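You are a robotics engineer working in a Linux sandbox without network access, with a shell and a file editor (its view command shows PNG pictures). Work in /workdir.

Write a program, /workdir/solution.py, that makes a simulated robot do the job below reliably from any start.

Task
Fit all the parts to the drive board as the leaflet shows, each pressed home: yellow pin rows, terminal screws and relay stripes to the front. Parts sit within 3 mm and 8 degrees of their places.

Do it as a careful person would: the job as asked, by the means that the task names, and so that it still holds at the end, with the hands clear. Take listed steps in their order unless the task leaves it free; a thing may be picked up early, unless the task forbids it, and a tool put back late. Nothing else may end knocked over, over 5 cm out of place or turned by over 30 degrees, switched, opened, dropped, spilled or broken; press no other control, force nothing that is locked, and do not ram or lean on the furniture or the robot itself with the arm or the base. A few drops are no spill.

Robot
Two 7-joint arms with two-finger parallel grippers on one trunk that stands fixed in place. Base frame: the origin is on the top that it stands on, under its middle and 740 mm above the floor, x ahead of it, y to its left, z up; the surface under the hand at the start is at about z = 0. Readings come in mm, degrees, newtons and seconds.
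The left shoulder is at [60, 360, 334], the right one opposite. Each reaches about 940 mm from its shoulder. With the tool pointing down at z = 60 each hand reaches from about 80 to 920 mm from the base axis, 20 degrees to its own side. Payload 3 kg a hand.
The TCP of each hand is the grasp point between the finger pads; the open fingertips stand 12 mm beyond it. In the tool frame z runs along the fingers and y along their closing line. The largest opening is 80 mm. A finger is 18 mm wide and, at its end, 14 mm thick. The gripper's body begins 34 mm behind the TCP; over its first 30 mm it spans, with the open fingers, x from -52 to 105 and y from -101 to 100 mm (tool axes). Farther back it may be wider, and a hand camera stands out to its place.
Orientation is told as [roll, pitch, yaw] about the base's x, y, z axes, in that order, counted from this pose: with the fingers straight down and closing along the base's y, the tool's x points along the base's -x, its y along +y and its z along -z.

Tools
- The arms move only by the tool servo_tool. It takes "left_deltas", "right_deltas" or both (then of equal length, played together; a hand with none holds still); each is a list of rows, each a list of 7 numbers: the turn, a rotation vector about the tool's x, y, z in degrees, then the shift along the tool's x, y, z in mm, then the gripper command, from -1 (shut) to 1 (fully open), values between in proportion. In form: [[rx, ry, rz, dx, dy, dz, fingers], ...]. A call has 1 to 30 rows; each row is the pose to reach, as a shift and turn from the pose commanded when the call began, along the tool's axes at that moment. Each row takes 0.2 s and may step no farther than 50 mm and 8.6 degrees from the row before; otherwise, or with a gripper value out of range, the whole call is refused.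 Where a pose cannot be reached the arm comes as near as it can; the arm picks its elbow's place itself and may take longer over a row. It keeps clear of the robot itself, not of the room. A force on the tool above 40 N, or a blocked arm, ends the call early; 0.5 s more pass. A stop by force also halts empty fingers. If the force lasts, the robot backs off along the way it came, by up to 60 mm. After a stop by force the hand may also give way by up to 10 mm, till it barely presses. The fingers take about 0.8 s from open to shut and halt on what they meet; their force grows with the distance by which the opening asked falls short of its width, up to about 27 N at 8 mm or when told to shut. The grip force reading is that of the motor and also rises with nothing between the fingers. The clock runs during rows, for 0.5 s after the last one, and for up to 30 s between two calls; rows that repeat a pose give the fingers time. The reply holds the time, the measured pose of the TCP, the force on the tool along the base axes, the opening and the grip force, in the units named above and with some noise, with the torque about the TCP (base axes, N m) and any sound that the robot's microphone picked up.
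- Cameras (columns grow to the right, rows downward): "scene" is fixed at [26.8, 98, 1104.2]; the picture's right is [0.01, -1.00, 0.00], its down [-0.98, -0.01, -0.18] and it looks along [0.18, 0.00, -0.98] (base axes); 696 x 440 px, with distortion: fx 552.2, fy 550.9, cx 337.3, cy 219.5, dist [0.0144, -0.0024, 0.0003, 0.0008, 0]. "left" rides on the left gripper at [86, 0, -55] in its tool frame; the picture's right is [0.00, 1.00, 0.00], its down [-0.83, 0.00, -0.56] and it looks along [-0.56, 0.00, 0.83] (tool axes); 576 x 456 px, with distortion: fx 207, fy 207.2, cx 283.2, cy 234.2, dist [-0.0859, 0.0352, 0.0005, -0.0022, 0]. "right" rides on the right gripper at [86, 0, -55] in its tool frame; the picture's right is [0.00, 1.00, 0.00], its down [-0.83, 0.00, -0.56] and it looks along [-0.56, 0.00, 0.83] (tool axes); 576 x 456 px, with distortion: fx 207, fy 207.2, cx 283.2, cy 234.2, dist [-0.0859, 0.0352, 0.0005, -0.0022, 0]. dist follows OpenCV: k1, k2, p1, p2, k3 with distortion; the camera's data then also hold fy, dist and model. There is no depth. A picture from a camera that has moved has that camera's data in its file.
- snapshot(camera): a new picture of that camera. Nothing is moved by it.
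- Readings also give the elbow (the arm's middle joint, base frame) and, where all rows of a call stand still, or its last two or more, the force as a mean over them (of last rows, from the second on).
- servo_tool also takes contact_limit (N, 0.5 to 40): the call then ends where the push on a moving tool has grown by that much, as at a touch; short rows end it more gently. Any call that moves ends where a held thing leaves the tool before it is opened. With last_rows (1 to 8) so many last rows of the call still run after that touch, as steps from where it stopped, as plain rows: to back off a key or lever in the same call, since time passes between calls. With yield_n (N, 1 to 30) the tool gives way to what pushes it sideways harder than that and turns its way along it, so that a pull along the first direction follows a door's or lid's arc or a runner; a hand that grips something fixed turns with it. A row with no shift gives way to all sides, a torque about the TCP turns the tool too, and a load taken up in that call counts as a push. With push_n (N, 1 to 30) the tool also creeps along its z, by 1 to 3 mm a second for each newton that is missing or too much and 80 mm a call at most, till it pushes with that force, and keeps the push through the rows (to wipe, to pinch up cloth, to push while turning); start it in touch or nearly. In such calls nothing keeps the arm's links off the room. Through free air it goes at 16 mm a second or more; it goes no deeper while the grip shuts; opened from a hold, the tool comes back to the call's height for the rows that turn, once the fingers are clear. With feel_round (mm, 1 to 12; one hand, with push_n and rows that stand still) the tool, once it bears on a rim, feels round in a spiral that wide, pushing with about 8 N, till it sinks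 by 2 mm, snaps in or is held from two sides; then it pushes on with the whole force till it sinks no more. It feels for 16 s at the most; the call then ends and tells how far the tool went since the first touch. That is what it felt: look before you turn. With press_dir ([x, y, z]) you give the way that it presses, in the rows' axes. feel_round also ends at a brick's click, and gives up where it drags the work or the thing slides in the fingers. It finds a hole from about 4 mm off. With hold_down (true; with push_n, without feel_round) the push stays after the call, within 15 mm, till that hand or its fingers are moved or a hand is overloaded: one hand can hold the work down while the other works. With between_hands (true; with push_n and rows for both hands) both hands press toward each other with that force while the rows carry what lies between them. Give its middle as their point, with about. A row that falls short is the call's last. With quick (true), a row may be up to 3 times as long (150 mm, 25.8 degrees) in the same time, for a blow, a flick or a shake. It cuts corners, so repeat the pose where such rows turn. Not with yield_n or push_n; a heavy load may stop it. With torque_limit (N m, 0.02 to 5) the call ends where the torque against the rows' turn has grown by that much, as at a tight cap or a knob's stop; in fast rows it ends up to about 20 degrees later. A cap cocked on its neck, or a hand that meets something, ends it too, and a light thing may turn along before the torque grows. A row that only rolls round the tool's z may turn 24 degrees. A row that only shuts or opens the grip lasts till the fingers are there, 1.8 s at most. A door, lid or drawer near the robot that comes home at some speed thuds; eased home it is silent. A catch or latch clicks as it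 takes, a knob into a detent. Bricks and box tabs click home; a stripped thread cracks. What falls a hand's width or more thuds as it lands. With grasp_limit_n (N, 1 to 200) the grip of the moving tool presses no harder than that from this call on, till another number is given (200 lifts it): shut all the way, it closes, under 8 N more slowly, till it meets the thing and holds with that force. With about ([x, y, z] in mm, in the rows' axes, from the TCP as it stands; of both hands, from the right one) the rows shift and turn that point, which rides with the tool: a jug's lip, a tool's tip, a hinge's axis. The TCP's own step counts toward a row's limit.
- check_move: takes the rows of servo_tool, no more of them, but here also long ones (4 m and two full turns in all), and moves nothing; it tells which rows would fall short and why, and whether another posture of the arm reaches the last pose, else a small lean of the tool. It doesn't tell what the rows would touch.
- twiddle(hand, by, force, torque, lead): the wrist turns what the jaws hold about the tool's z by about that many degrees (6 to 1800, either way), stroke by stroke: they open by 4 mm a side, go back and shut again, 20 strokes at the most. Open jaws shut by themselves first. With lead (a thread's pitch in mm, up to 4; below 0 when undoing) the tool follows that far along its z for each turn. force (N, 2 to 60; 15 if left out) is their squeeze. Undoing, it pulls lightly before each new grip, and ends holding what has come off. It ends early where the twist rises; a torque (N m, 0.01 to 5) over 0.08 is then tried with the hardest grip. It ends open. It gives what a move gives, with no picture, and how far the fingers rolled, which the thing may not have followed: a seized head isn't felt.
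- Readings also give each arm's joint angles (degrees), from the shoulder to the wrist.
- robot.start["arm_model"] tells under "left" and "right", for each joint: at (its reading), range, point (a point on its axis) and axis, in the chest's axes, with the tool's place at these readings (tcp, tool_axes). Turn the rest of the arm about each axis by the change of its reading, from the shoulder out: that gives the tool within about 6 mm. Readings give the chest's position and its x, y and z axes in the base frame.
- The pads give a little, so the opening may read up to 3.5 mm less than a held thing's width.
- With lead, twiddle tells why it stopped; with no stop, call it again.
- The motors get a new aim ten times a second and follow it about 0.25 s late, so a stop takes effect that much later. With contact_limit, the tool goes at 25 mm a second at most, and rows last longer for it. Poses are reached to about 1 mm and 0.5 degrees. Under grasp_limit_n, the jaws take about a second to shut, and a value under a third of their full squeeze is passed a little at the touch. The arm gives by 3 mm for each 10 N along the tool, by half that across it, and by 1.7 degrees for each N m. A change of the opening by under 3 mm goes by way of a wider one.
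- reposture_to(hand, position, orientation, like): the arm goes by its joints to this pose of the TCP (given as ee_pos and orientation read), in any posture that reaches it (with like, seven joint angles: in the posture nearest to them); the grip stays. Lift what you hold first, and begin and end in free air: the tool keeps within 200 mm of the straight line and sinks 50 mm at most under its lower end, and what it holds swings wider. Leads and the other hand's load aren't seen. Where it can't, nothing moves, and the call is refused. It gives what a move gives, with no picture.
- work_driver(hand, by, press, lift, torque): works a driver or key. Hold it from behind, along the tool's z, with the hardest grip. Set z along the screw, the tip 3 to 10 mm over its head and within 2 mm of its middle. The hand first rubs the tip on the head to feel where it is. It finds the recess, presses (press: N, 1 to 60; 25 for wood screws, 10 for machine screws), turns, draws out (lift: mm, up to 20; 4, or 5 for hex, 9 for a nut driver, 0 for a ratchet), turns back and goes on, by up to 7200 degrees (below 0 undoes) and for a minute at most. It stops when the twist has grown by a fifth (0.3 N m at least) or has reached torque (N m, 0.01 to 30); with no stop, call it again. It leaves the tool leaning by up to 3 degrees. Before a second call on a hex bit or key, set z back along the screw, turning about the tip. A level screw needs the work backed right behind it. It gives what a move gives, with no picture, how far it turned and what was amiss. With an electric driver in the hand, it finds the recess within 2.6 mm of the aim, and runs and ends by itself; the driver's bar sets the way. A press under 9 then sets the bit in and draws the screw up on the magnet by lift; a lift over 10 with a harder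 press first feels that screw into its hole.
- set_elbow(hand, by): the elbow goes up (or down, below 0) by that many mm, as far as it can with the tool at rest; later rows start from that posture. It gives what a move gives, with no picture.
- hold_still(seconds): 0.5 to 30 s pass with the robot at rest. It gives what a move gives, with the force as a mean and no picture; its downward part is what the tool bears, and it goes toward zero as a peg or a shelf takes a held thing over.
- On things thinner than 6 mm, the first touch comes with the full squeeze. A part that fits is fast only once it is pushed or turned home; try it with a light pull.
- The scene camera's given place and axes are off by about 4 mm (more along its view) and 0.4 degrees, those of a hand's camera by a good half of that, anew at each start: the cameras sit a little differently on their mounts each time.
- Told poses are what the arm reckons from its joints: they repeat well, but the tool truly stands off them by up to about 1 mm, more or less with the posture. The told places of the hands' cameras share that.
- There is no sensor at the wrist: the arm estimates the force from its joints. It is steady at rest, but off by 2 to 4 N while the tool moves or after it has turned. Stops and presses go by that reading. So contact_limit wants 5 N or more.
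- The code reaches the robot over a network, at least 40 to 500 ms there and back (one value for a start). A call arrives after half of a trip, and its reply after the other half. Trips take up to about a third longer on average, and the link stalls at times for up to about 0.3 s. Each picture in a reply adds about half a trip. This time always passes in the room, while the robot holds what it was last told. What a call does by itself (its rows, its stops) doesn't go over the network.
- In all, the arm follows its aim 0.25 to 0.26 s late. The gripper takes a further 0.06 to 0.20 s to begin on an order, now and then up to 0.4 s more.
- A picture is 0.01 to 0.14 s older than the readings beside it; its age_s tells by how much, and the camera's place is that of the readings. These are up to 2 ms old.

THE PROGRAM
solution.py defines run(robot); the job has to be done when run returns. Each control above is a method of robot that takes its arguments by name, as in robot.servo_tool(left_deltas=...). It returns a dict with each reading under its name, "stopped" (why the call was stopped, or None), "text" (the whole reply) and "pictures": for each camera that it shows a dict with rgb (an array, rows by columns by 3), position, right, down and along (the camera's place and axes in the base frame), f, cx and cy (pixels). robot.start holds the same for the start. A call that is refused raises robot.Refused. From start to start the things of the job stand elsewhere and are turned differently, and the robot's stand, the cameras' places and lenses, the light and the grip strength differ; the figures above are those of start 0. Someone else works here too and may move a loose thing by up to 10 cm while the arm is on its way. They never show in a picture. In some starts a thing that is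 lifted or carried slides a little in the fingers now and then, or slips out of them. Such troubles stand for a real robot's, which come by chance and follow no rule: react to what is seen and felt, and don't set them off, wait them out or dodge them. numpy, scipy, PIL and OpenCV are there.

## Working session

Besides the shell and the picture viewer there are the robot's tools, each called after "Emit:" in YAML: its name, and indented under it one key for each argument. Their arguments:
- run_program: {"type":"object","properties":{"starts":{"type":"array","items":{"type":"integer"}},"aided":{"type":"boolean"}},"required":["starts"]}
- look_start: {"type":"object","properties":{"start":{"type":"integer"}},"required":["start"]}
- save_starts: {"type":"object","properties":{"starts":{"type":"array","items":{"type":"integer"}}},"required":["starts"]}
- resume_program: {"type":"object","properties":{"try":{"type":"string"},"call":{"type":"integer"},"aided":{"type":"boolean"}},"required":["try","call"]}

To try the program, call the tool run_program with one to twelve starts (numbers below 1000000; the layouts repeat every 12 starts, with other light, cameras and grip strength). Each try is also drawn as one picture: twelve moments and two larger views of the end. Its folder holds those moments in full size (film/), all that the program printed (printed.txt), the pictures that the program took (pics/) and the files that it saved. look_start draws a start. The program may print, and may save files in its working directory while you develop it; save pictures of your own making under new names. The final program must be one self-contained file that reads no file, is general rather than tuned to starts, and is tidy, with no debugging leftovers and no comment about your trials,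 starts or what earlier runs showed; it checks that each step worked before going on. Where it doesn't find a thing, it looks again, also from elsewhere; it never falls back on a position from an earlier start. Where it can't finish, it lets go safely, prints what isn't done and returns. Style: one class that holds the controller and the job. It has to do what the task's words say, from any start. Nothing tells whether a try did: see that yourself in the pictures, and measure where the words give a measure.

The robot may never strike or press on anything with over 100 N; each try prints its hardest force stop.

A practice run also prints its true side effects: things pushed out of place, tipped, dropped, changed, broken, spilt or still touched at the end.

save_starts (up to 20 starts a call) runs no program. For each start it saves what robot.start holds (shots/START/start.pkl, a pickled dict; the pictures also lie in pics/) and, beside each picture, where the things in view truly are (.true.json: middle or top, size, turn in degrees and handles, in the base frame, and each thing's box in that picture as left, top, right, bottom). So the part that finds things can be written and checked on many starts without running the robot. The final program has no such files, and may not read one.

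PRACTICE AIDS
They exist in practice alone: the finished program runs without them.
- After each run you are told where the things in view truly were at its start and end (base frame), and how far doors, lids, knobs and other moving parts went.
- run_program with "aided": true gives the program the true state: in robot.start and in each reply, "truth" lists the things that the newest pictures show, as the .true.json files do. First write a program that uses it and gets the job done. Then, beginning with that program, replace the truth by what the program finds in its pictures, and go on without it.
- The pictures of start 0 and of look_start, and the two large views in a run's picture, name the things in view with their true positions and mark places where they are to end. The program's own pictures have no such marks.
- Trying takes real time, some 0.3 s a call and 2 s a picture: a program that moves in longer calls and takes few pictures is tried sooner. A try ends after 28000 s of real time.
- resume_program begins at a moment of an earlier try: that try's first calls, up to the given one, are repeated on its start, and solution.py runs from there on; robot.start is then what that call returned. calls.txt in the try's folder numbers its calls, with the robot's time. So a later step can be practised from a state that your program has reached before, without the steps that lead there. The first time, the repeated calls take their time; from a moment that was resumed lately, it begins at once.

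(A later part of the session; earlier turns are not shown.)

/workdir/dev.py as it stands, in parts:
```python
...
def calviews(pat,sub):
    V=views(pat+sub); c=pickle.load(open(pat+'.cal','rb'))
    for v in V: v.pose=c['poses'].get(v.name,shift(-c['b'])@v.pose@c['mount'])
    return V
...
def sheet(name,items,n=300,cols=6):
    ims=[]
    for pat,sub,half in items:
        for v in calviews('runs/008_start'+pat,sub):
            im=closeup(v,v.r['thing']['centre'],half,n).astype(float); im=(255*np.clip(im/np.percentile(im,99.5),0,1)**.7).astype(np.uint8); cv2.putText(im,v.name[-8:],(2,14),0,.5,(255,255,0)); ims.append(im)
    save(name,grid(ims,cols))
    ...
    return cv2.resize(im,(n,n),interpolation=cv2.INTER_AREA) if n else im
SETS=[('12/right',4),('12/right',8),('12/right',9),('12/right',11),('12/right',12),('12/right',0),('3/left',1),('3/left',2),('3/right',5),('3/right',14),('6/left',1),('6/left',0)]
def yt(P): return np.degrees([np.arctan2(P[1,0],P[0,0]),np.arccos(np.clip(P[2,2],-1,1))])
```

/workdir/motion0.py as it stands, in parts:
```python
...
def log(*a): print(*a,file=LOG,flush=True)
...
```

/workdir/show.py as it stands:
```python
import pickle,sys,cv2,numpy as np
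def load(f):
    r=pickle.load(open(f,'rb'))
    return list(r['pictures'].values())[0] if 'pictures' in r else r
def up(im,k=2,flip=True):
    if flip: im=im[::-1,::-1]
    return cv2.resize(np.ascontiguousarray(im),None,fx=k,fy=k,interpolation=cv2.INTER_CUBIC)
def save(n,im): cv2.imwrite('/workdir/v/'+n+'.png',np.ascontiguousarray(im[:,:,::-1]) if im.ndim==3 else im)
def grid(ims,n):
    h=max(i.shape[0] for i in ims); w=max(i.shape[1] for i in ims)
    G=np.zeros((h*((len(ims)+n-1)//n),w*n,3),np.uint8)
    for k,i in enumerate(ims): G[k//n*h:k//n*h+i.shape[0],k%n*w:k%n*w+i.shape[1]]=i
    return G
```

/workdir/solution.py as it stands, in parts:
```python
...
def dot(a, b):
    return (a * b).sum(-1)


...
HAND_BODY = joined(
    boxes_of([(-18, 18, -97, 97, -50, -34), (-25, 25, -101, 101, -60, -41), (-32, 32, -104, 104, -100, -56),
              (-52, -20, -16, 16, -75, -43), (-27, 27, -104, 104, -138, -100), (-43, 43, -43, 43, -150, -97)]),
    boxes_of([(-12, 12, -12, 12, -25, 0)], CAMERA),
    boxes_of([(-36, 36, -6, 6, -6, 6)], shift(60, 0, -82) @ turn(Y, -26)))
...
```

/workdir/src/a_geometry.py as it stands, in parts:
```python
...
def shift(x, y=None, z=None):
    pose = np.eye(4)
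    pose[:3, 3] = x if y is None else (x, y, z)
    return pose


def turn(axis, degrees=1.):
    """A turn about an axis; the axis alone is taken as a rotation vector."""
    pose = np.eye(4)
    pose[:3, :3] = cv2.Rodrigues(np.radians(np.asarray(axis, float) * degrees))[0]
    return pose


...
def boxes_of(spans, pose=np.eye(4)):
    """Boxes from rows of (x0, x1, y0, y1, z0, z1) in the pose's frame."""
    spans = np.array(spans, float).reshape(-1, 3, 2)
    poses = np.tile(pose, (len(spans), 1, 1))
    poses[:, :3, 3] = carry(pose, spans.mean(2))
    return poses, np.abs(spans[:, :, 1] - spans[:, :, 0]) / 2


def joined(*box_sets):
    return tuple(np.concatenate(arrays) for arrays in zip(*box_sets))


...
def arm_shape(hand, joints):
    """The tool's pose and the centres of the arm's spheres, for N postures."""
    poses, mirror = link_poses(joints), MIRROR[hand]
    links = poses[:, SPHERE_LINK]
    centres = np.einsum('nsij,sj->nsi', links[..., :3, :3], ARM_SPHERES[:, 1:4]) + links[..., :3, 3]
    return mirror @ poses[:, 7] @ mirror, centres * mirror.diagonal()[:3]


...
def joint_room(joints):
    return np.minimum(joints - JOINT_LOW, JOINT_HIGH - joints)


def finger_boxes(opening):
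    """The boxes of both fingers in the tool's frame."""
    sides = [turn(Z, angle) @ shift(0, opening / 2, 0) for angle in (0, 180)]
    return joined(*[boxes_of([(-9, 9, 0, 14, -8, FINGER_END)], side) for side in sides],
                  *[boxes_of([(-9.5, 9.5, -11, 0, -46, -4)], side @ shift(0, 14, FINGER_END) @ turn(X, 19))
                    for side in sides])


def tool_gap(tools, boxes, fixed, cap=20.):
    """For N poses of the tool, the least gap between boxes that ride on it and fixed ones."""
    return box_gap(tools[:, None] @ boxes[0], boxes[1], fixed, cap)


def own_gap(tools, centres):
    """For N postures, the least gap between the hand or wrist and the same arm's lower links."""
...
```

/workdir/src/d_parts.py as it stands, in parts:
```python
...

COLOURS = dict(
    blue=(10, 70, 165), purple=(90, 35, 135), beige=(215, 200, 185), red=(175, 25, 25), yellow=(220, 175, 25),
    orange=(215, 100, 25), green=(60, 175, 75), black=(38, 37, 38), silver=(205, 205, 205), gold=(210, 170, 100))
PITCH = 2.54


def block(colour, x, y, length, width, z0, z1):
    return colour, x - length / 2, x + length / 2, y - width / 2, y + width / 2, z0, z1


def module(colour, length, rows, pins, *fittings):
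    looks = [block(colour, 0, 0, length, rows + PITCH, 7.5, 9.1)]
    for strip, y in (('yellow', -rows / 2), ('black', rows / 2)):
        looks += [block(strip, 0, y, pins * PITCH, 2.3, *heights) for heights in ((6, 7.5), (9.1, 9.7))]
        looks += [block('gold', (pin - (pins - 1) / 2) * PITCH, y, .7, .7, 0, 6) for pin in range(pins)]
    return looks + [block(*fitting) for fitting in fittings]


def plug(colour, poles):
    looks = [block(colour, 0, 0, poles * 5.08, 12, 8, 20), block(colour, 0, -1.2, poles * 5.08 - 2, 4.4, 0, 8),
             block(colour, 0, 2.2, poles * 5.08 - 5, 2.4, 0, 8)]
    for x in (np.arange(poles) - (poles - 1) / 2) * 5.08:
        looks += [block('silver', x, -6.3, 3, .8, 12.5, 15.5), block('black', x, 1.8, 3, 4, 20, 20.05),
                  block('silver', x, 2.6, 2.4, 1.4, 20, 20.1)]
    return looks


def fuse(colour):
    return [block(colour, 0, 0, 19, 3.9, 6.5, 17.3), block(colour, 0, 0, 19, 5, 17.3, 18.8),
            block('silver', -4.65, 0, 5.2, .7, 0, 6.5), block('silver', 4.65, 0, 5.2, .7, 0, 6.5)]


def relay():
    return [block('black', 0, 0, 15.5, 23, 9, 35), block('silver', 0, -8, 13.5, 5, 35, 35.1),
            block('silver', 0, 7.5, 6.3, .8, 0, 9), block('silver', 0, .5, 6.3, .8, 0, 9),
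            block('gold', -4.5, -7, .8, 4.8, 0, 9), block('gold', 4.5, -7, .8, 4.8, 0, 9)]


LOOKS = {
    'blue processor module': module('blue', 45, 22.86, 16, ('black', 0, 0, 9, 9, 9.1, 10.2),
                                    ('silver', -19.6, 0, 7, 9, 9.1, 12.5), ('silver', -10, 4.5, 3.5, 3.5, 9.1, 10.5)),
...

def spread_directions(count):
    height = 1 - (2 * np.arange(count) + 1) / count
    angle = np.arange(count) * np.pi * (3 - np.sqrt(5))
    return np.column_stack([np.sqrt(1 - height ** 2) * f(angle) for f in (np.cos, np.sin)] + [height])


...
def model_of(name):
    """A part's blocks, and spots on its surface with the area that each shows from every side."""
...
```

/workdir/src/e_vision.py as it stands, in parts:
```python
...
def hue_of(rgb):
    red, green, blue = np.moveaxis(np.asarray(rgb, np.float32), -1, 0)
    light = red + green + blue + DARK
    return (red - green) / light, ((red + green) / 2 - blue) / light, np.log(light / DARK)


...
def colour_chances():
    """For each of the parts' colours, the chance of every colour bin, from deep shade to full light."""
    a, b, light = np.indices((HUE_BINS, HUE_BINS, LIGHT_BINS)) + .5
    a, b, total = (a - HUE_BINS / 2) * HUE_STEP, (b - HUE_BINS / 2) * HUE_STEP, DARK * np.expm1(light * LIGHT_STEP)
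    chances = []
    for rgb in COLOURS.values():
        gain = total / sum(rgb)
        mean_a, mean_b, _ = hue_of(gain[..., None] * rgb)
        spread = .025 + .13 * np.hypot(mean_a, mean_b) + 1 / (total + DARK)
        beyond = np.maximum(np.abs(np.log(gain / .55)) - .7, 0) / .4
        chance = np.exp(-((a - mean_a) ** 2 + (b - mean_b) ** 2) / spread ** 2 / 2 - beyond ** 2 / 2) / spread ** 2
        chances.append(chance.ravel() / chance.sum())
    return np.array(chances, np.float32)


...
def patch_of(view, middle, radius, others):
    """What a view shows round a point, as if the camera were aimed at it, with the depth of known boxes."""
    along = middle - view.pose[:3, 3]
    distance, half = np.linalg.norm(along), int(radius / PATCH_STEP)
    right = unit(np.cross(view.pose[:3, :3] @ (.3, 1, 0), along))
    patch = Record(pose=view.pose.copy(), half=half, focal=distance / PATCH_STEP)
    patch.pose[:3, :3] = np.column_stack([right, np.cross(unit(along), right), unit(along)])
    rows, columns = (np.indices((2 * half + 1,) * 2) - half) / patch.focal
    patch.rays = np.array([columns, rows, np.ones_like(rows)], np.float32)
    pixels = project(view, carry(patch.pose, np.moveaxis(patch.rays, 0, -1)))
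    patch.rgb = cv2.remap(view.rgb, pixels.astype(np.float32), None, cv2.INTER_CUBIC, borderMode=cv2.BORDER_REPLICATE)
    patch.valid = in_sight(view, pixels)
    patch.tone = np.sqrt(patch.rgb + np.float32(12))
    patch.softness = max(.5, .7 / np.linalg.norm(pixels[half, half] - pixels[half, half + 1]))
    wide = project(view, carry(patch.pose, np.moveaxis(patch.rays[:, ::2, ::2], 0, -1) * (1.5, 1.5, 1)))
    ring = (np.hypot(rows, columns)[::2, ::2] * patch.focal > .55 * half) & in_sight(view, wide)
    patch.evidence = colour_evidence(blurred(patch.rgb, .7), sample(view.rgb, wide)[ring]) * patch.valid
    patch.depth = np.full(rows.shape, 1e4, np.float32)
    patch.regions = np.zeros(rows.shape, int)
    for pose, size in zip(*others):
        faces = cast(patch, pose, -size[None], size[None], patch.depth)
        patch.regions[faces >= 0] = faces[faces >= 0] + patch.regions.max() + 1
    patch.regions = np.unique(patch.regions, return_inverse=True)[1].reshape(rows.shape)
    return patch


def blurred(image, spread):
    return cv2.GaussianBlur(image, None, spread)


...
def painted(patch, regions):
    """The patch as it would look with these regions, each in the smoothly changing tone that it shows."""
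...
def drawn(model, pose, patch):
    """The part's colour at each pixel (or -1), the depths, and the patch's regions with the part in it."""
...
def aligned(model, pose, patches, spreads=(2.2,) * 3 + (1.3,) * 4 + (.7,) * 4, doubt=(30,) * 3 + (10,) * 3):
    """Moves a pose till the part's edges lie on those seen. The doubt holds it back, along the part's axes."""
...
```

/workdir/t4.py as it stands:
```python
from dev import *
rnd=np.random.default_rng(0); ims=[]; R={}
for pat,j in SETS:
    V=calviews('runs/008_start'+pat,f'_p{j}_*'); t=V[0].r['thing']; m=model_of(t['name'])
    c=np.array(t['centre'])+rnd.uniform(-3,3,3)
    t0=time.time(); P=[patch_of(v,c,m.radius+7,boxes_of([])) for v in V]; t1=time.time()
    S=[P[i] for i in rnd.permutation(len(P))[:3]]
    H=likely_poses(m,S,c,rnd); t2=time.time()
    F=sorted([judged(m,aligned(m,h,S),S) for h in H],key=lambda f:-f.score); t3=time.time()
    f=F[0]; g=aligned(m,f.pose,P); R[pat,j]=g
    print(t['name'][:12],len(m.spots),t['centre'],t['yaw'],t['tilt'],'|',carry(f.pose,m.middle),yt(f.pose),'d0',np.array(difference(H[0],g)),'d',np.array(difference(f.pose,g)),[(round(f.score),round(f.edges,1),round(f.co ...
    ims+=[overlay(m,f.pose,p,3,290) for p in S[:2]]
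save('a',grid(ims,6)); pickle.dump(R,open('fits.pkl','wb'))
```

View /workdir/v/a.png

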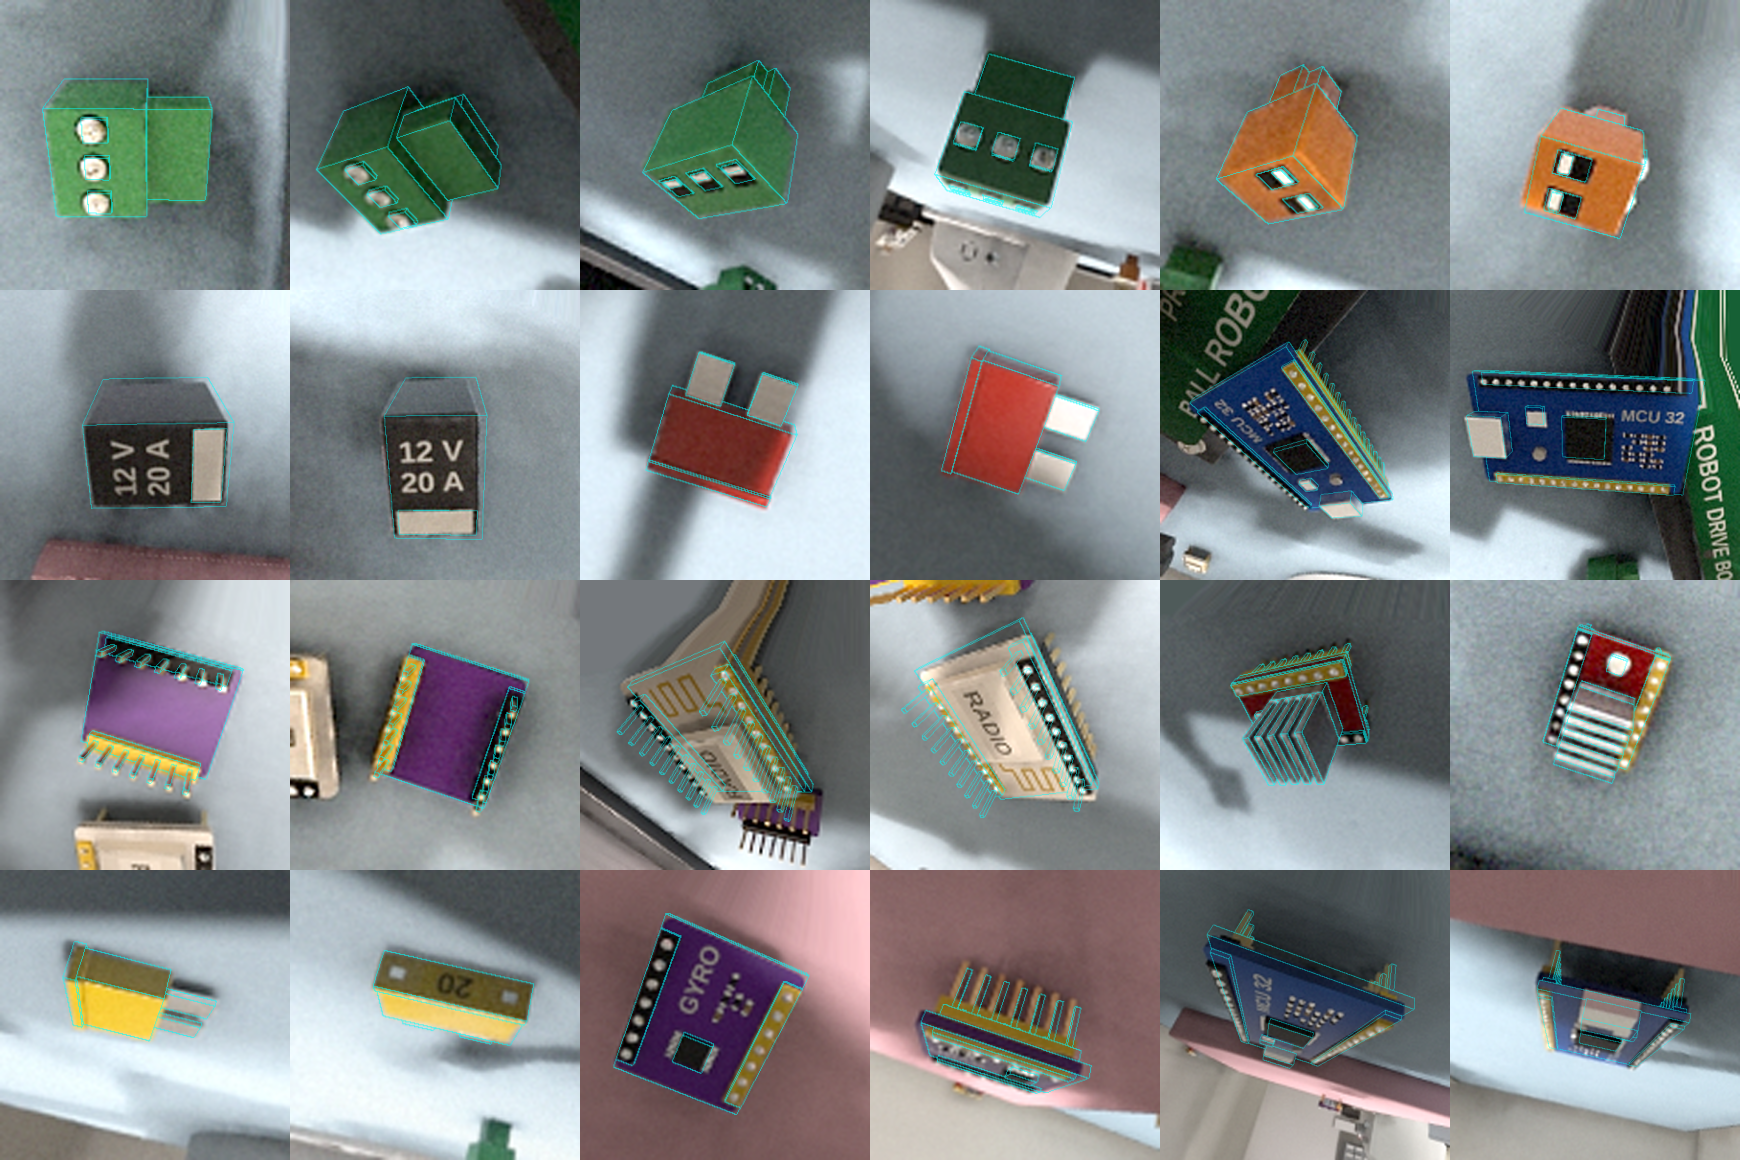

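```bash
cd /workdir && sed -i '1i import os; os.environ["OMP_NUM_THREADS"]=os.environ["OPENBLAS_NUM_THREADS"]="1"' dev.py && cat > t5.py <<'E'
from dev import *
cv2.setNumThreads(1)
import dev; dev.PATCH_STEP=.3
from multiprocessing import Pool
R=pickle.load(open('fits.pkl','rb')); R['3/left',2]=shift(286.3,344.2,0)@turn(Z,164)
def mk(name,sp):
    m=Record(**vars(model_of(name))); m.low,m.high=sp[...,0].astype(np.float32),sp[...,1].astype(np.float32); return m
def cost(m,data):
    c=0
    for pose,p in data:
        _,_,r=drawn(m,pose,p); e=p.seen-blurred(painted(p,r),np.hypot(.7,p.softness)); c+=np.log(dot(e,e)+.6)[p.valid].sum()
    return c
def job(sets):
    G=[]
    for pat,j in sets:
        V=calviews('runs/008_start'+pat,f'_p{j}_*'); t=V[0].r['thing']; m=model_of(t['name'])
        G.append([R[pat,j],[patch_of(v,np.array(t['centre']),m.radius+3,boxes_of([])) for v in V]])
    name=t['name']; sp=np.array([r[1:] for r in LOOKS[name]],float).reshape(-1,3,2); col=np.array([r[0] for r in LOOKS[name]])
    keys={}
    for i in range(len(sp)):
        for a in range(3):
            for s in range(2):
                v=round(sp[i,a,s],2)
                if a==2:
                    if v==0: continue
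                    k=(2,round(v*2)/2 if v in(20.05,20.1,35.1) else v); sg=1
                else:
                    if 'module' in name and col[i]=='gold': continue
                    sym=any(col[k]==col[i] and abs(sp[k,a,1-s]+v)<.01 and abs(sp[k,2,0]-sp[i,2,0])<.01 for k in range(len(sp))) or (col[i] in('yellow','black') and 'module' in name and abs(sp[i,1].mean())>6)
                    sg=(1 if v>0 else -1) if sym else 1; k=(a,abs(v) if sym else v,'sym' if sym else col[i])
                keys.setdefault(k,np.zeros_like(sp))[i,a,s]=sg
    tot={k:0 for k in keys}
    for rnd,st in enumerate((.5,.3,.2,.12)):
        m=mk(name,sp); data=[]
        for g in G:
            g[0]=aligned(m,g[0],g[1],(1.5,)*5+(.8,)*5)
            for p in g[1]: p.seen=blurred(p.tone,.7); data.append((aligned(m,g[0],[p],(1,)*4,(.05,)*3+(.2,)*3),p))
        c0=cost(m,data)
        for k,d in keys.items():
            for sg in (1,-1):
                moved=False
                while True:
                    c=cost(mk(name,sp+sg*st*d),data)
                    if c<c0-1: c0=c; sp=sp+sg*st*d; tot[k]+=sg*st; moved=True
                    else: break
                if moved: break
    out=name+' '+' '.join(f"{'xyz'[k[0]]}{k[1]:g}{'' if len(k)<3 or k[2]=='sym' else k[2][:2]}>{k[1]+t:.2f}" for k,t in tot.items())+'\n  '+str([(g[0][:3,3],yt(g[0])) for g in G])
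    m=mk(name,sp); C={}
    for pose,p in data:
        c,_,_=drawn(m,pose,p)
        for k in set(c.ravel())-{-1}:
            e=cv2.erode((c==k).astype(np.uint8),np.ones((3,3)))>0
            if (e&p.valid).sum()>10: C.setdefault(list(COLOURS)[k],[]).append(np.median(p.rgb[e&p.valid],0))
    for k,v in C.items():
        v=np.array(v); a,b,_=hue_of(v*50); out+=f'\n   {k} {v.mean(0).round()} sum {v.sum(1).min():.0f}..{v.sum(1).max():.0f} a {a.mean():.2f}+-{a.std():.2f} b {b.mean():.2f}+-{b.std():.2f}'
    return out
for o in Pool(2).imap(job,[[('6/left',0)],[('12/right',4),('12/right',8)],[('12/right',9)],[('12/right',11)],[('12/right',12)],[('3/right',14)],[('3/left',1),('6/left',1)],[('3/left',2)],[('3/right',5)]]): print(o)
E
time python3 t5.py
```

```text
blue processor module x22.5>22.70 y12.7>12.38 z7.5>7.38 z9.1>9.10 x20.32>20.02 y12.58>12.38 y10.28>10.28 z6>4.80 z9.7>10.08 x4.5>3.20 y4.5>4.50 z10.2>10.82 x-23.1si>-23.10 x-16.1si>-15.68 z12.5>12.00 x-11.75si>-10.95 x-8.25si>-7.05 y2.75si>2.25 y6.25si>5.57 z10.5>10.20
  [(array([443.13, 633.29,   1.06]), array([-3.04,  0.32]))]
   blue [10. 21. 45.] sum 67..98 a -0.15+-0.07 b -0.39+-0.12
   yellow [80. 64. 31.] sum 70..252 a 0.08+-0.08 b 0.21+-0.20
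   black [12. 13. 13.] sum 21..71 a 0.01+-0.05 b 0.01+-0.10
   silver [107. 102.  96.] sum 216..396 a 0.02+-0.01 b 0.03+-0.01
   gold [41. 37. 27.] sum 77..126 a 0.03+-0.06 b 0.09+-0.15
green terminal plug x7.62>7.32 y6>6.00 z8>8.20 z20>20.00 x6.62>6.74 y3.4>3.40 y1gr>1.66 x5.12>5.12 x6.58>6.58 x3.58>3.46 y-6.7si>-6.70 y-5.9si>-6.02 z12.5>13.30 z15.5>16.04 y-0.2bl>-0.82 y3.8bl>3.48 x6.28>6.28 x3.88>3.68 y1.9si>1.60 y3.3si>2.98 x1.5>1.50 x1.2>1.32
  [(array([223.66, 156.4 ,   6.84]), array([85.66, 89.54])), (array([149.4 , 106.31,   0.46]), array([161.43,   0.59]))]
   silver [79. 75. 67.] sum 154..408 a 0.02+-0.02 b 0.05+-0.02
   green [17. 37. 19.] sum 37..190 a -0.28+-0.02 b 0.12+-0.02
   black [5. 5. 5.] sum 3..39 a -0.04+-0.09 b 0.05+-0.09
orange terminal plug x5.08>4.90 y6>6.00 z8>8.32 z20>20.00 x4.08>4.16 y3.4>3.52 y1or>1.42 x2.58>2.28 x4.04>4.04 x1.04>1.04 y-6.7si>-7.32 y-5.9si>-6.22 z12.5>14.00 z15.5>15.62 y-0.2bl>-0.82 y3.8bl>3.48 x3.74>3.86 x1.34>1.22 y1.9si>1.60 y3.3si>3.10
  [(array([ 184.39, -166.59,    0.03]), array([59.7 ,  1.15]))]
   silver [94. 88. 82.] sum 242..321 a 0.02+-0.01 b 0.03+-0.01
   orange [58. 28. 10.] sum 75..120 a 0.31+-0.02 b 0.34+-0.05
   black [5. 3. 2.] sum 6..19 a 0.13+-0.06 b 0.16+-0.08
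black relay x7.75>7.55 y11.5>11.38 z9>8.80 z35>35.00 x6.75>6.75 y-10.5si>-10.42 y-5.5si>-5.62 x3.15>6.15 y7.1si>7.10 y7.9si>7.70 y0.1si>-0.02 y0.9si>0.78 x4.9>8.02 x4.1>4.10 y-9.4go>-9.40 y-4.6go>-4.60
  [(array([ 426.12, -247.59,    1.18]), array([-82.8 ,   5.18]))]
   silver [75. 70. 66.] sum 199..226 a 0.02+-0.02 b 0.03+-0.05
   black [17. 15. 14.] sum 32..68 a 0.08+-0.08 b 0.06+-0.04
   gold [52. 52. 47.] sum 86..218 a 0.03+-0.06 b 0.09+-0.13
red blade fuse x9.5>9.08 y1.95>1.85 z6.5>6.50 z17.3>18.10 y2.5>2.80 z18.8>18.80 x7.25>7.25 x2.05>1.93 y0.35>0.15
  [(array([ 284.08, -281.77,    2.86]), array([139.92,  90.6 ]))]
   silver [156. 148. 139.] sum 237..647 a 0.02+-0.01 b 0.04+-0.02
   red [94. 22. 17.] sum 83..185 a 0.52+-0.03 b 0.30+-0.02
yellow blade fuse x9.5>9.20 y1.95>1.95 z6.5>6.50 z17.3>16.80 y2.5>3.00 z18.8>18.68 x7.25>7.25 x2.05>1.97 y0.35>0.15
  [(array([138.03,  47.86,   2.5 ]), array([-10.37,  91.24]))]
   silver [145. 141. 134.] sum 223..757 a 0.01+-0.01 b 0.03+-0.01
   yellow [133. 102.  22.] sum 118..449 a 0.12+-0.04 b 0.35+-0.08
purple gyro module x10.5>10.50 y8.89>8.89 z7.5>7.50 z9.1>9.10 x8.89>8.77 y8.77>8.77 y6.47>6.35 z6>5.00 z9.7>10.00 x-6bl>-6.12 x-2bl>-2.00 y2>2.40 z10.1>9.98
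  [(array([314.48, 333.4 ,   9.55]), array([ 55.3 , 179.66])), (array([304.6 , 584.04,  14.93]), array([21.49,  1.02]))]
   purple [38. 19. 46.] sum 45..234 a 0.20+-0.05 b -0.19+-0.07
   yellow [96. 71. 24.] sum 99..345 a 0.14+-0.03 b 0.33+-0.08
   gold [68. 42. 24.] sum 27..228 a 0.19+-0.05 b 0.25+-0.06
   black [12. 10. 10.] sum 4..105 a 0.09+-0.06 b 0.03+-0.05
white radio module x15>15.00 y10.16>10.16 z7.5>7.62 z9.1>9.10 x12.7>12.70 y10.04>10.04 y7.74>7.74 z6>4.80 z9.7>10.08 x-12.5si>-13.10 x3.5si>3.00 y6>6.12 z12.5>11.50
  [(array([285.55, 343.92,   0.92]), array([164.68,   0.38]))]
   beige [99. 85. 70.] sum 140..461 a 0.06+-0.00 b 0.09+-0.01
   yellow [104.  76.  26.] sum 122..307 a 0.14+-0.02 b 0.32+-0.03
   black [19. 16. 14.] sum 19..118 a 0.07+-0.02 b 0.09+-0.03
   silver [112.  98.  83.] sum 166..549 a 0.05+-0.00 b 0.08+-0.01
   gold [67. 56. 35.] sum 110..207 a 0.07+-0.02 b 0.18+-0.02
red driver module x10.3>10.18 y7.62>7.68 z7.5>7.50 z9.1>9.40 x10.16>10.16 y7.5>7.30 y5.2>5.40 z6>4.92 z9.7>10.36 x-6.7si>-6.50 x2.3si>2.60 y4.5>4.50 z12>11.92 x-5.7si>-5.58 z21.8>21.60 x-4.7si>-4.58 x-3.7si>-3.58 x-2.7si>-2.70 x-1.7si>-1.70 x-0.7si>-0.48 x0.3si>0.30 x1.3si>1.50 x5.5si>5.80 x8.1si>8.80 y1.3>1.30 z10.2>10.70
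  [(array([188.83, 213.76,   0.78]), array([-177.19,    2.06]))]
   red [37.  4.  4.] sum 32..67 a 0.74+-0.12 b 0.37+-0.08
   yellow [76. 59. 24.] sum 143..173 a 0.11+-0.02 b 0.27+-0.06
   black [27. 26. 25.] sum 18..167 a 0.01+-0.02 b 0.03+-0.03
   silver [55. 56. 56.] sum 130..272 a 0.00+-0.02 b -0.00+-0.02
   gold [49. 45. 32.] sum 84..168 a 0.03+-0.01 b 0.11+-0.02
real	0m35.144s
user	1m6.938s
sys	0m0.289s
```

```bash
cd /workdir && python3 - <<'E'
s=open('src/d_parts.py').read()
a=s.index('COLOURS = dict('); b=s.index('def spread_directions')
s=s[:a]+'''COLOURS = dict(
    blue=(20, 62, 155), purple=(95, 42, 135), beige=(205, 190, 170), red=(175, 22, 20), yellow=(215, 168, 28),
    orange=(215, 100, 30), green=(68, 165, 78), black=(35, 34, 34), silver=(200, 198, 195), gold=(200, 165, 105))
PITCH = 2.54


def block(colour, x, y, length, width, z0, z1):
    return colour, x - length / 2, x + length / 2, y - width / 2, y + width / 2, z0, z1


def module(colour, length, rows, pins, *fittings):
    looks = [block(colour, 0, 0, length, rows + PITCH, 8.5, 10.1)]
    for strip, y in (('yellow', -rows / 2), ('black', rows / 2)):
        looks += [block(strip, 0, y, pins * PITCH, 2.3, *heights) for heights in ((6, 8.5), (10.1, 10.9))]
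        looks += [block('gold', (pin - (pins - 1) / 2) * PITCH, y, .7, .7, 0, 6) for pin in range(pins)]
    return looks + [block(*fitting) for fitting in fittings]


def plug(colour, poles):
    looks = [block(colour, 0, 0, poles * 5, 12, 8, 20), block(colour, 0, -1, poles * 5 - 1.6, 5, 0, 8),
             block(colour, 0, 2.5, poles * 5 - 4.6, 2, 0, 8)]
    for x in (np.arange(poles) - (poles - 1) / 2) * 5:
        looks += [block('silver', x, -6.3, 3, .8, 13.2, 16), block('black', x, 1.35, 3, 4.3, 20, 20.05),
                  block('silver', x, 2.3, 2.6, 1.4, 20, 20.1)]
    return looks


def fuse(colour):
    return [block(colour, 0, 0, 18.8, 3.9, 6.5, 17.2), block(colour, 0, 0, 18.8, 5.1, 17.2, 18.7),
            block('silver', -4.6, 0, 5.2, .6, 0, 6.5), block('silver', 4.6, 0, 5.2, .6, 0, 6.5)]


def relay():
    return [block('black', 0, 0, 15.5, 23, 9, 35), block('silver', 0, -8, 13.5, 4.8, 35, 35.1),
            block('silver', 0, 7.5, 6.3, .8, 0, 9), block('silver', 0, .5, 6.3, .8, 0, 9),
            block('gold', -4.5, -7, .8, 4.8, 0, 9), block('gold', 4.5, -7, .8, 4.8, 0, 9)]


LOOKS = {
    'blue processor module': module('blue', 45, 22.86, 16, ('black', 1.5, 0, 9, 9, 10.1, 11.5),
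                                    ('silver', -19.4, 0, 7.4, 9, 10.1, 13), ('silver', -9, 3.9, 3.7, 3.4, 10.1, 11.3)),
    'purple gyro module': module('purple', 21, 15.24, 7, ('black', -4, 0, 4.1, 4.6, 10.1, 11)),
    'white radio module': module('beige', 30, 17.78, 10, ('silver', -5, 0, 16, 12.2, 10.1, 12.5)),
    'red driver module': module('red', 20.6, 12.7, 8, ('silver', -2, 0, 9, 9, 10.1, 12.7),
                                *[('silver', 2 * fin - 2, 0, 1, 9, 12.7, 22.3) for fin in range(-2, 3)],
                                ('silver', 7.2, 0, 2.7, 2.7, 10.1, 11.4)),
    'yellow blade fuse': fuse('yellow'), 'blue blade fuse': fuse('blue'), 'red blade fuse': fuse('red'),
    'orange terminal plug': plug('orange', 2), 'green terminal plug': plug('green', 3), 'black relay': relay()}


'''+s[b:]
open('src/d_parts.py','w').write(s)
s=open('src/e_vision.py').read()
s=s.replace("np.abs(np.log(gain / .55)) - .7, 0) / .4","np.abs(np.log(gain / .45)) - .9, 0) / .4")
s=s.replace("patch.tone = np.sqrt(patch.rgb + np.float32(12))","patch.tone = TONE(patch.rgb)")
s+='''
TONE=lambda c: np.sqrt(c + np.float32(12))
'''
open('src/e_vision.py','w').write(s)
s=open('t5.py').read()
s=s.replace("from multiprocessing","g=float(sys.argv[1]); dev.TONE=lambda c:((c+np.float32(12))/np.float32(c.mean()+12))**g*np.float32(5/g)\nfrom multiprocessing").replace("for k,v in C.items():","for k,v in []:").replace("for k,t in tot.items())","for k,t in tot.items() if abs(t)>.15)")
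open('t5.py','w').write(s)
E
python3 t4.py | cut -c1-12,45-; python3 t5.py 1; python3 t5.py 1.8
```

```text
green termin | [213.38 157.12   6.7 ] [84.21 89.61] d0 [0.62 8.75] d [0.55 2.02] [(937, 1.0, 1.4, 2), (937, 1.0, 1.4, 2), (688, 0.6, 1.1, 175)] [0.01 0.34 0.69]
green termin0 | [149.48 106.52  10.6 ] [163.8    1.11] d0 [0.75 6.01] d [0.39 2.6 ] [(1100, 2.0, 1.4, 3), (1097, 2.0, 1.4, 2), (909, 1.7, 1.2, 177)] [0.01 0.42 0.66]
orange termi0 | [ 184.75 -166.82   10.08] [60.51  1.49] d0 [0.26 9.54] d [0.24 1.22] [(825, 1.9, 1.5, 1), (675, 1.6, 1.2, 179), (535, 1.1, 1.1, 94)] [0.01 0.35 0.56]
black relay 0 | [ 425.94 -245.82   18.65] [-81.81   4.81] d0 [5.07 4.6 ] d [0.22 1.48] [(1583, 1.1, 1.1, 1), (1222, 0.8, 0.9, 177), (1187, 0.8, 0.9, 180)] [0.01 0.34 1.03]
red blade fu87 | [ 290.2  -274.58    2.77] [-40.46  89.13] d0 [  7.51 156.27] d [0.07 0.21] [(1228, 2.8, 1.4, 0), (1228, 2.8, 1.4, 180), (1226, 2.8, 1.4, 180)] [0.   0.13 0.28]
blue process5 | [224.5  228.66  20.39] [-18.39   4.6 ] d0 [1.83 5.03] d [0.24 0.54] [(2145, 1.5, 0.6, 1), (904, 1.1, -0.2, 180), (372, 0.5, -0.1, 180)] [0.01 0.4  1.32]
purple gyro 0 | [314.51 333.54   4.79] [ 55.95 178.08] d0 [3.67 6.39] d [0.39 1.77] [(1054, 1.6, 1.3, 2), (884, 1.4, 1.1, 10), (860, 1.5, 1.0, 177)] [0.   0.24 0.75]
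white radio  | [285.28 341.74  13.17] [-16.99 172.27] d0 [ 4.82 15.02] d [0.83 2.67] [(663, 0.6, 0.4, 3), (639, 0.5, 0.6, 11), (528, 0.4, 0.6, 40)] [0.01 0.25 0.88]
red driver m 0 | [188.95 213.71  11.  ] [-178.39    2.32] d0 [1.16 7.17] d [0.55 1.89] [(721, 1.4, 0.8, 2), (721, 1.4, 0.8, 2), (442, 0.9, 0.5, 10)] [0.01 0.48 0.83]
yellow blade | [139.69  57.12   2.21] [169.83  89.96] d0 [1.44 4.89] d [0.12 0.27] [(977, 2.8, 1.4, 0), (975, 2.8, 1.4, 180), (974, 2.8, 1.4, 0)] [0.01 0.25 0.53]
purple gyro  | [303.98 584.28  19.41] [21.57  1.31] d0 [ 4.66 15.28] d [0.61 0.52] [(739, 1.3, 1.0, 1), (639, 1.1, 0.9, 3), (513, 0.9, 0.8, 10)] [0.01 0.32 0.73]
blue process| [442.08 633.38   5.77] [-3.66  0.77] d0 [5.18 6.99] d [1.13 0.87] [(1396, 1.2, 0.6, 1), (590, 0.9, -0.1, 179), (290, 0.6, -0.2, 178)] [0.01 0.32 1.47]
blue processor module x22.5>22.80 x20.32>20.12 z6>5.80 z10.9>11.10 x6bl>7.00 x-7.15si>-6.95 y5.6si>5.42
  [(array([443.1 , 633.29,   0.11]), array([-3.01,  0.37]))]
green terminal plug x7.5>7.32 z8>8.20 z16>15.80
  [(array([223.59, 156.37,   6.74]), array([85.51, 89.24])), (array([149.43, 106.33,   0.5 ]), array([161.51,   0.42]))]
orange terminal plug z8>8.38 y1.5or>1.20 x2.7>1.70 y-6.7si>-7.20 y-5.9si>-6.50 z13.2>14.20
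  [(array([ 184.32, -166.51,   -0.01]), array([59.33,  1.29]))]
black relay x7.75>7.43 y-5.6si>-5.92 x3.15>5.65 x4.9>7.90
  [(array([ 426.09, -247.22,    1.11]), array([-82.45,   4.64]))]
red blade fuse x9.4>9.10 z17.2>17.70 y2.55>2.97
  [(array([ 284.14, -281.73,    2.6 ]), array([-40.14,  88.77]))]
yellow blade fuse x9.4>9.20 z17.2>16.70 y2.55>3.05 y0.3>0.10
  [(array([138.03,  47.87,   2.6 ]), array([169.51,  91.57]))]
purple gyro module 
  [(array([314.47, 333.4 ,  10.55]), array([ 55.21, 179.75])), (array([304.63, 584.05,  13.95]), array([21.58,  0.96]))]
white radio module z6>5.70
  [(array([285.57, 343.88,  -0.03]), array([164.62,   0.38]))]
red driver module z10.1>10.30 x10.16>9.96 y5.2>5.50 z10.9>11.20 x2.5si>2.20 z12.7>11.02 z22.3>22.10 x5.85si>5.57 x8.55si>8.31 z11.4>11.90
  [(array([188.85, 213.68,  -0.2 ]), array([-177.79,    0.91]))]
blue processor module x22.5>22.80 z8.5>8.30 x20.32>20.00 y10.28>10.78 z6>5.68 x-3bl>-3.20 x6bl>7.12 x-7.15si>-6.95 y5.6si>5.30 z11.3>11.12
  [(array([443.09, 633.32,   0.12]), array([-2.83,  0.56]))]
green terminal plug x7.5>7.30 z8>8.22 y-5.9si>-6.10 z13.2>13.40 y-0.8bl>-1.10 y3si>2.80
  [(array([223.6 , 156.35,   6.74]), array([85.55, 89.25])), (array([149.42, 106.39,   0.49]), array([161.48,   0.33]))]
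orange terminal plug z8>8.38 y1.5or>1.20 x2.7>1.40 y-6.7si>-7.00 y-5.9si>-6.30 z13.2>14.00 y-0.8bl>-1.00
  [(array([ 184.35, -166.45,    0.03]), array([59.21,  1.17]))]
black relay x7.75>7.45 z9>8.82 x6.75>6.55 y-5.6si>-5.92 x3.15>4.95 y0.9si>0.66 x4.9>6.82 x4.1>3.90 y-9.4go>-9.60 y-4.6go>-4.80
  [(array([ 426.18, -246.94,    1.25]), array([-81.84,   4.04]))]
red blade fuse x9.4>9.20 z17.2>18.00 y2.55>3.25
  [(array([ 284.11, -281.76,    2.52]), array([-40.19,  89.16]))]
yellow blade fuse x9.4>9.20 y1.95>2.15 z17.2>16.70 y2.55>3.05 y0.3>0.10
  [(array([138.04,  47.89,   2.58]), array([169.53,  91.71]))]
purple gyro module x8.89>8.69 z6>5.80 x-6.05bl>-6.35 z11>10.80
  [(array([314.45, 333.36,  10.58]), array([ 55.05, 179.67])), (array([304.6 , 584.14,  14.08]), array([21.81,  0.62]))]
white radio module y7.74>7.54 z6>5.62 z10.9>10.58 x-13si>-12.80
  [(array([285.63, 344.  ,   0.04]), array([164.59,   0.24]))]
red driver module x10.3>10.10 z8.5>8.82 z10.1>10.64 x10.16>9.96 y7.5>6.80 y5.2>5.82 z6>5.00 z10.9>11.20 x2.5si>2.12 z12.7>12.42 x5.85si>5.47 x8.55si>8.29 z11.4>11.78
  [(array([188.73, 213.94,  -0.41]), array([-177.86,    0.62]))]
```

```bash
cd /workdir && python3 - <<'E'
s=open('src/e_vision.py').read()
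s=s.replace("TONE(patch.rgb)","np.sqrt(patch.rgb + np.float32(12))").replace("\nTONE=lambda c: np.sqrt(c + np.float32(12))\n","")
open('src/e_vision.py','w').write(s)
s=open('src/d_parts.py').read()
s=s.replace("0, 0, poles * 5, 12, 8, 20","0, 0, poles * 5 - .2, 12, 8, 20").replace("18.8, 3.9","18.5, 3.9").replace("18.8, 5.1","18.5, 5.3").replace("15.5, 23, 9","15.2, 22.8, 9").replace("('black', 1.5, 0, 9, 9","('black', 2, 0, 9, 9")
open('src/d_parts.py','w').write(s)
E
cat > t2.py <<'E'
from dev import *
import re
num=lambda s:np.array([float(x) for x in re.findall(r'-?\d+\.?\d*',s)])
tab=boxes_of([(-500,1500,-1500,1500,-100,0)]); hb=joined(HAND_BODY,finger_boxes(80))
def f(q):
    T,c=arm_shape('right',q); return tool_gap(T,hb,tab,500)[0],own_gap(T,c)[0],joint_room(q).min(),T[0,2,3]
ok=[];ref=[]
for fn in glob.glob('runs/008*/log.txt'):
    last=None
    for l in open(fn):
        B=re.findall(r'\[[^\]]*\]',l)
        if l.startswith('REFUSED'): a,b=num(B[0]),num(B[1]); m=np.array([f(q) for q in np.linspace(a,b,10)]); ref.append(np.r_[f(a),f(b),m.min(0)])
        elif l.startswith('reposture'):
            b=num(B[2])
            if last is not None: m=np.array([f(q) for q in np.linspace(last,b,10)]); ok.append(np.r_[f(last),f(b),m.min(0)])
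            last=b
ok=np.array(ok);ref=np.array(ref); print(len(ok),len(ref)); print(np.percentile(ok,[0,3,10,30],axis=0).round()); print(ref[::max(1,len(ref)//30)].round())
E
python3 t2.py
```

```text
381 38
[[ 8.  8.  4. 23.  8.  8.  4. 23.  8.  8.  4. 23.]
 [12. 14.  6. 29. 12. 14.  6. 29. 10. 14.  4. 27.]
 [17. 14.  7. 40. 17. 14.  7. 40. 13. 14.  6. 32.]
 [39. 17. 13. 60. 39. 17. 13. 60. 26. 15. 11. 51.]]
[[ 74.  17.  62.  94.  19.  18.  46.  33.  19.  17.  46.  33.]
 [ 74.  17.  62.  94.  18.  18.  54.  33.  18.  17.  54.  33.]
 [148.  19.  61. 167.  18.  21.  54.  32.  18.  17.  54.  32.]
 [148.  19.  61. 167.  13.  18.  51.  26.  13.  17.  51.  26.]
 [148.  19.  61. 167.  25.  19.  54.  40.  25.  17.  54.  40.]
 [148.  19.  61. 167.  21.  18.  51.  35.  21.  17.  51.  35.]
 [148.  19.  61. 167.  34.  19.  53.  48.  34.  17.  53.  48.]
 [148.  19.  61. 167.  19.  17.  49.  31.  19.  17.  49.  31.]
 [148.  19.  61. 167.  33.  18.  51.  47.  33.  17.  51.  47.]
 [148.  19.  61. 167.  46.  19.  53.  60.  46.  17.  53.  60.]
 [148.  19.  61. 167.  18.  26.  54.  33.  18.  17.  54.  33.]
 [148.  19.  61. 167.  34.  27.  51.  51.  34.  17.  51.  51.]
 [168.  18.  26. 191.  33.  17.  14.  65.  33.  17.  14.  62.]
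 [ 16.  17.  17.  60.  46.  22.  34.  60.  16.  17.  17.  53.]
 [ 16.  17.  17.  60.  46.  19.  19.  60.  16.  17.  17.  60.]
 [ 28.  19.  32.  42.  14.  15.  36.  28.  13.  14.  32.  28.]
 [ 27.  17.  38.  43.  14.  15.  35.  28.  14.  15.  35.  28.]
 [ 27.  17.  38.  43.  27.  14.  35.  41.  25.  14.  35.  40.]
 [ 27.  17.  38.  43.  27.  14.  34.  41.  26.  14.  34.  41.]
 [ 27.  17.  38.  43.  22.  15.  37.  35.  22.  14.  37.  35.]
 [ 27.  17.  38.  43.  22.  15.  35.  35.  22.  15.  35.  35.]
 [ 27.  17.  38.  43.  34.  14.  35.  49.  27.  14.  35.  43.]
 [ 27.  17.  38.  43.  34.  14.  34.  49.  27.  14.  34.  43.]
 [ 27.  17.  38.  43.  15.  15.  41.  28.  15.  15.  38.  28.]
 [ 27.  17.  38.  43.  30.  14.  41.  44.  27.  14.  38.  43.]
 [ 27.  17.  38.  43.  30.  14.  40.  44.  27.  14.  38.  42.]
 [ 27.  17.  38.  43.  43.  14.  35.  57.  27.  14.  35.  43.]
 [ 27.  17.  38.  43.  43.  18.  39.  57.  27.  14.  38.  43.]
 [ 27.  17.  38.  43.  43.  14.  34.  57.  27.  14.  34.  43.]
 [ 27.  17.  38.  43.  28.  15.  41.  40.  25.  15.  38.  39.]
 [ 27.  17.  38.  43.  42.  14.  41.  56.  27.  14.  38.  43.]
 [ 27.  17.  38.  43.  42.  17.  43.  56.  27.  14.  38.  43.]
 [ 27.  17.  38.  43.  42.  14.  40.  56.  27.  14.  38.  43.]
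 [ 55.  14.  35.  69.  27.  17.  33.  42.  27.  14.  33.  42.]
 [ 55.  14.  35.  69.  27.  18.  29.  42.  27.  14.  29.  42.]
 [ 55.  14.  35.  69.  43.  17.  27.  60.  39.  14.  27.  57.]
 [500.  17.  50. 615.  34.  23.  42.  49.  34.  17.  42.  49.]
 [500.  17.  50. 615.  43.  23.  43.  57.  43.  17.  43.  57.]]
```

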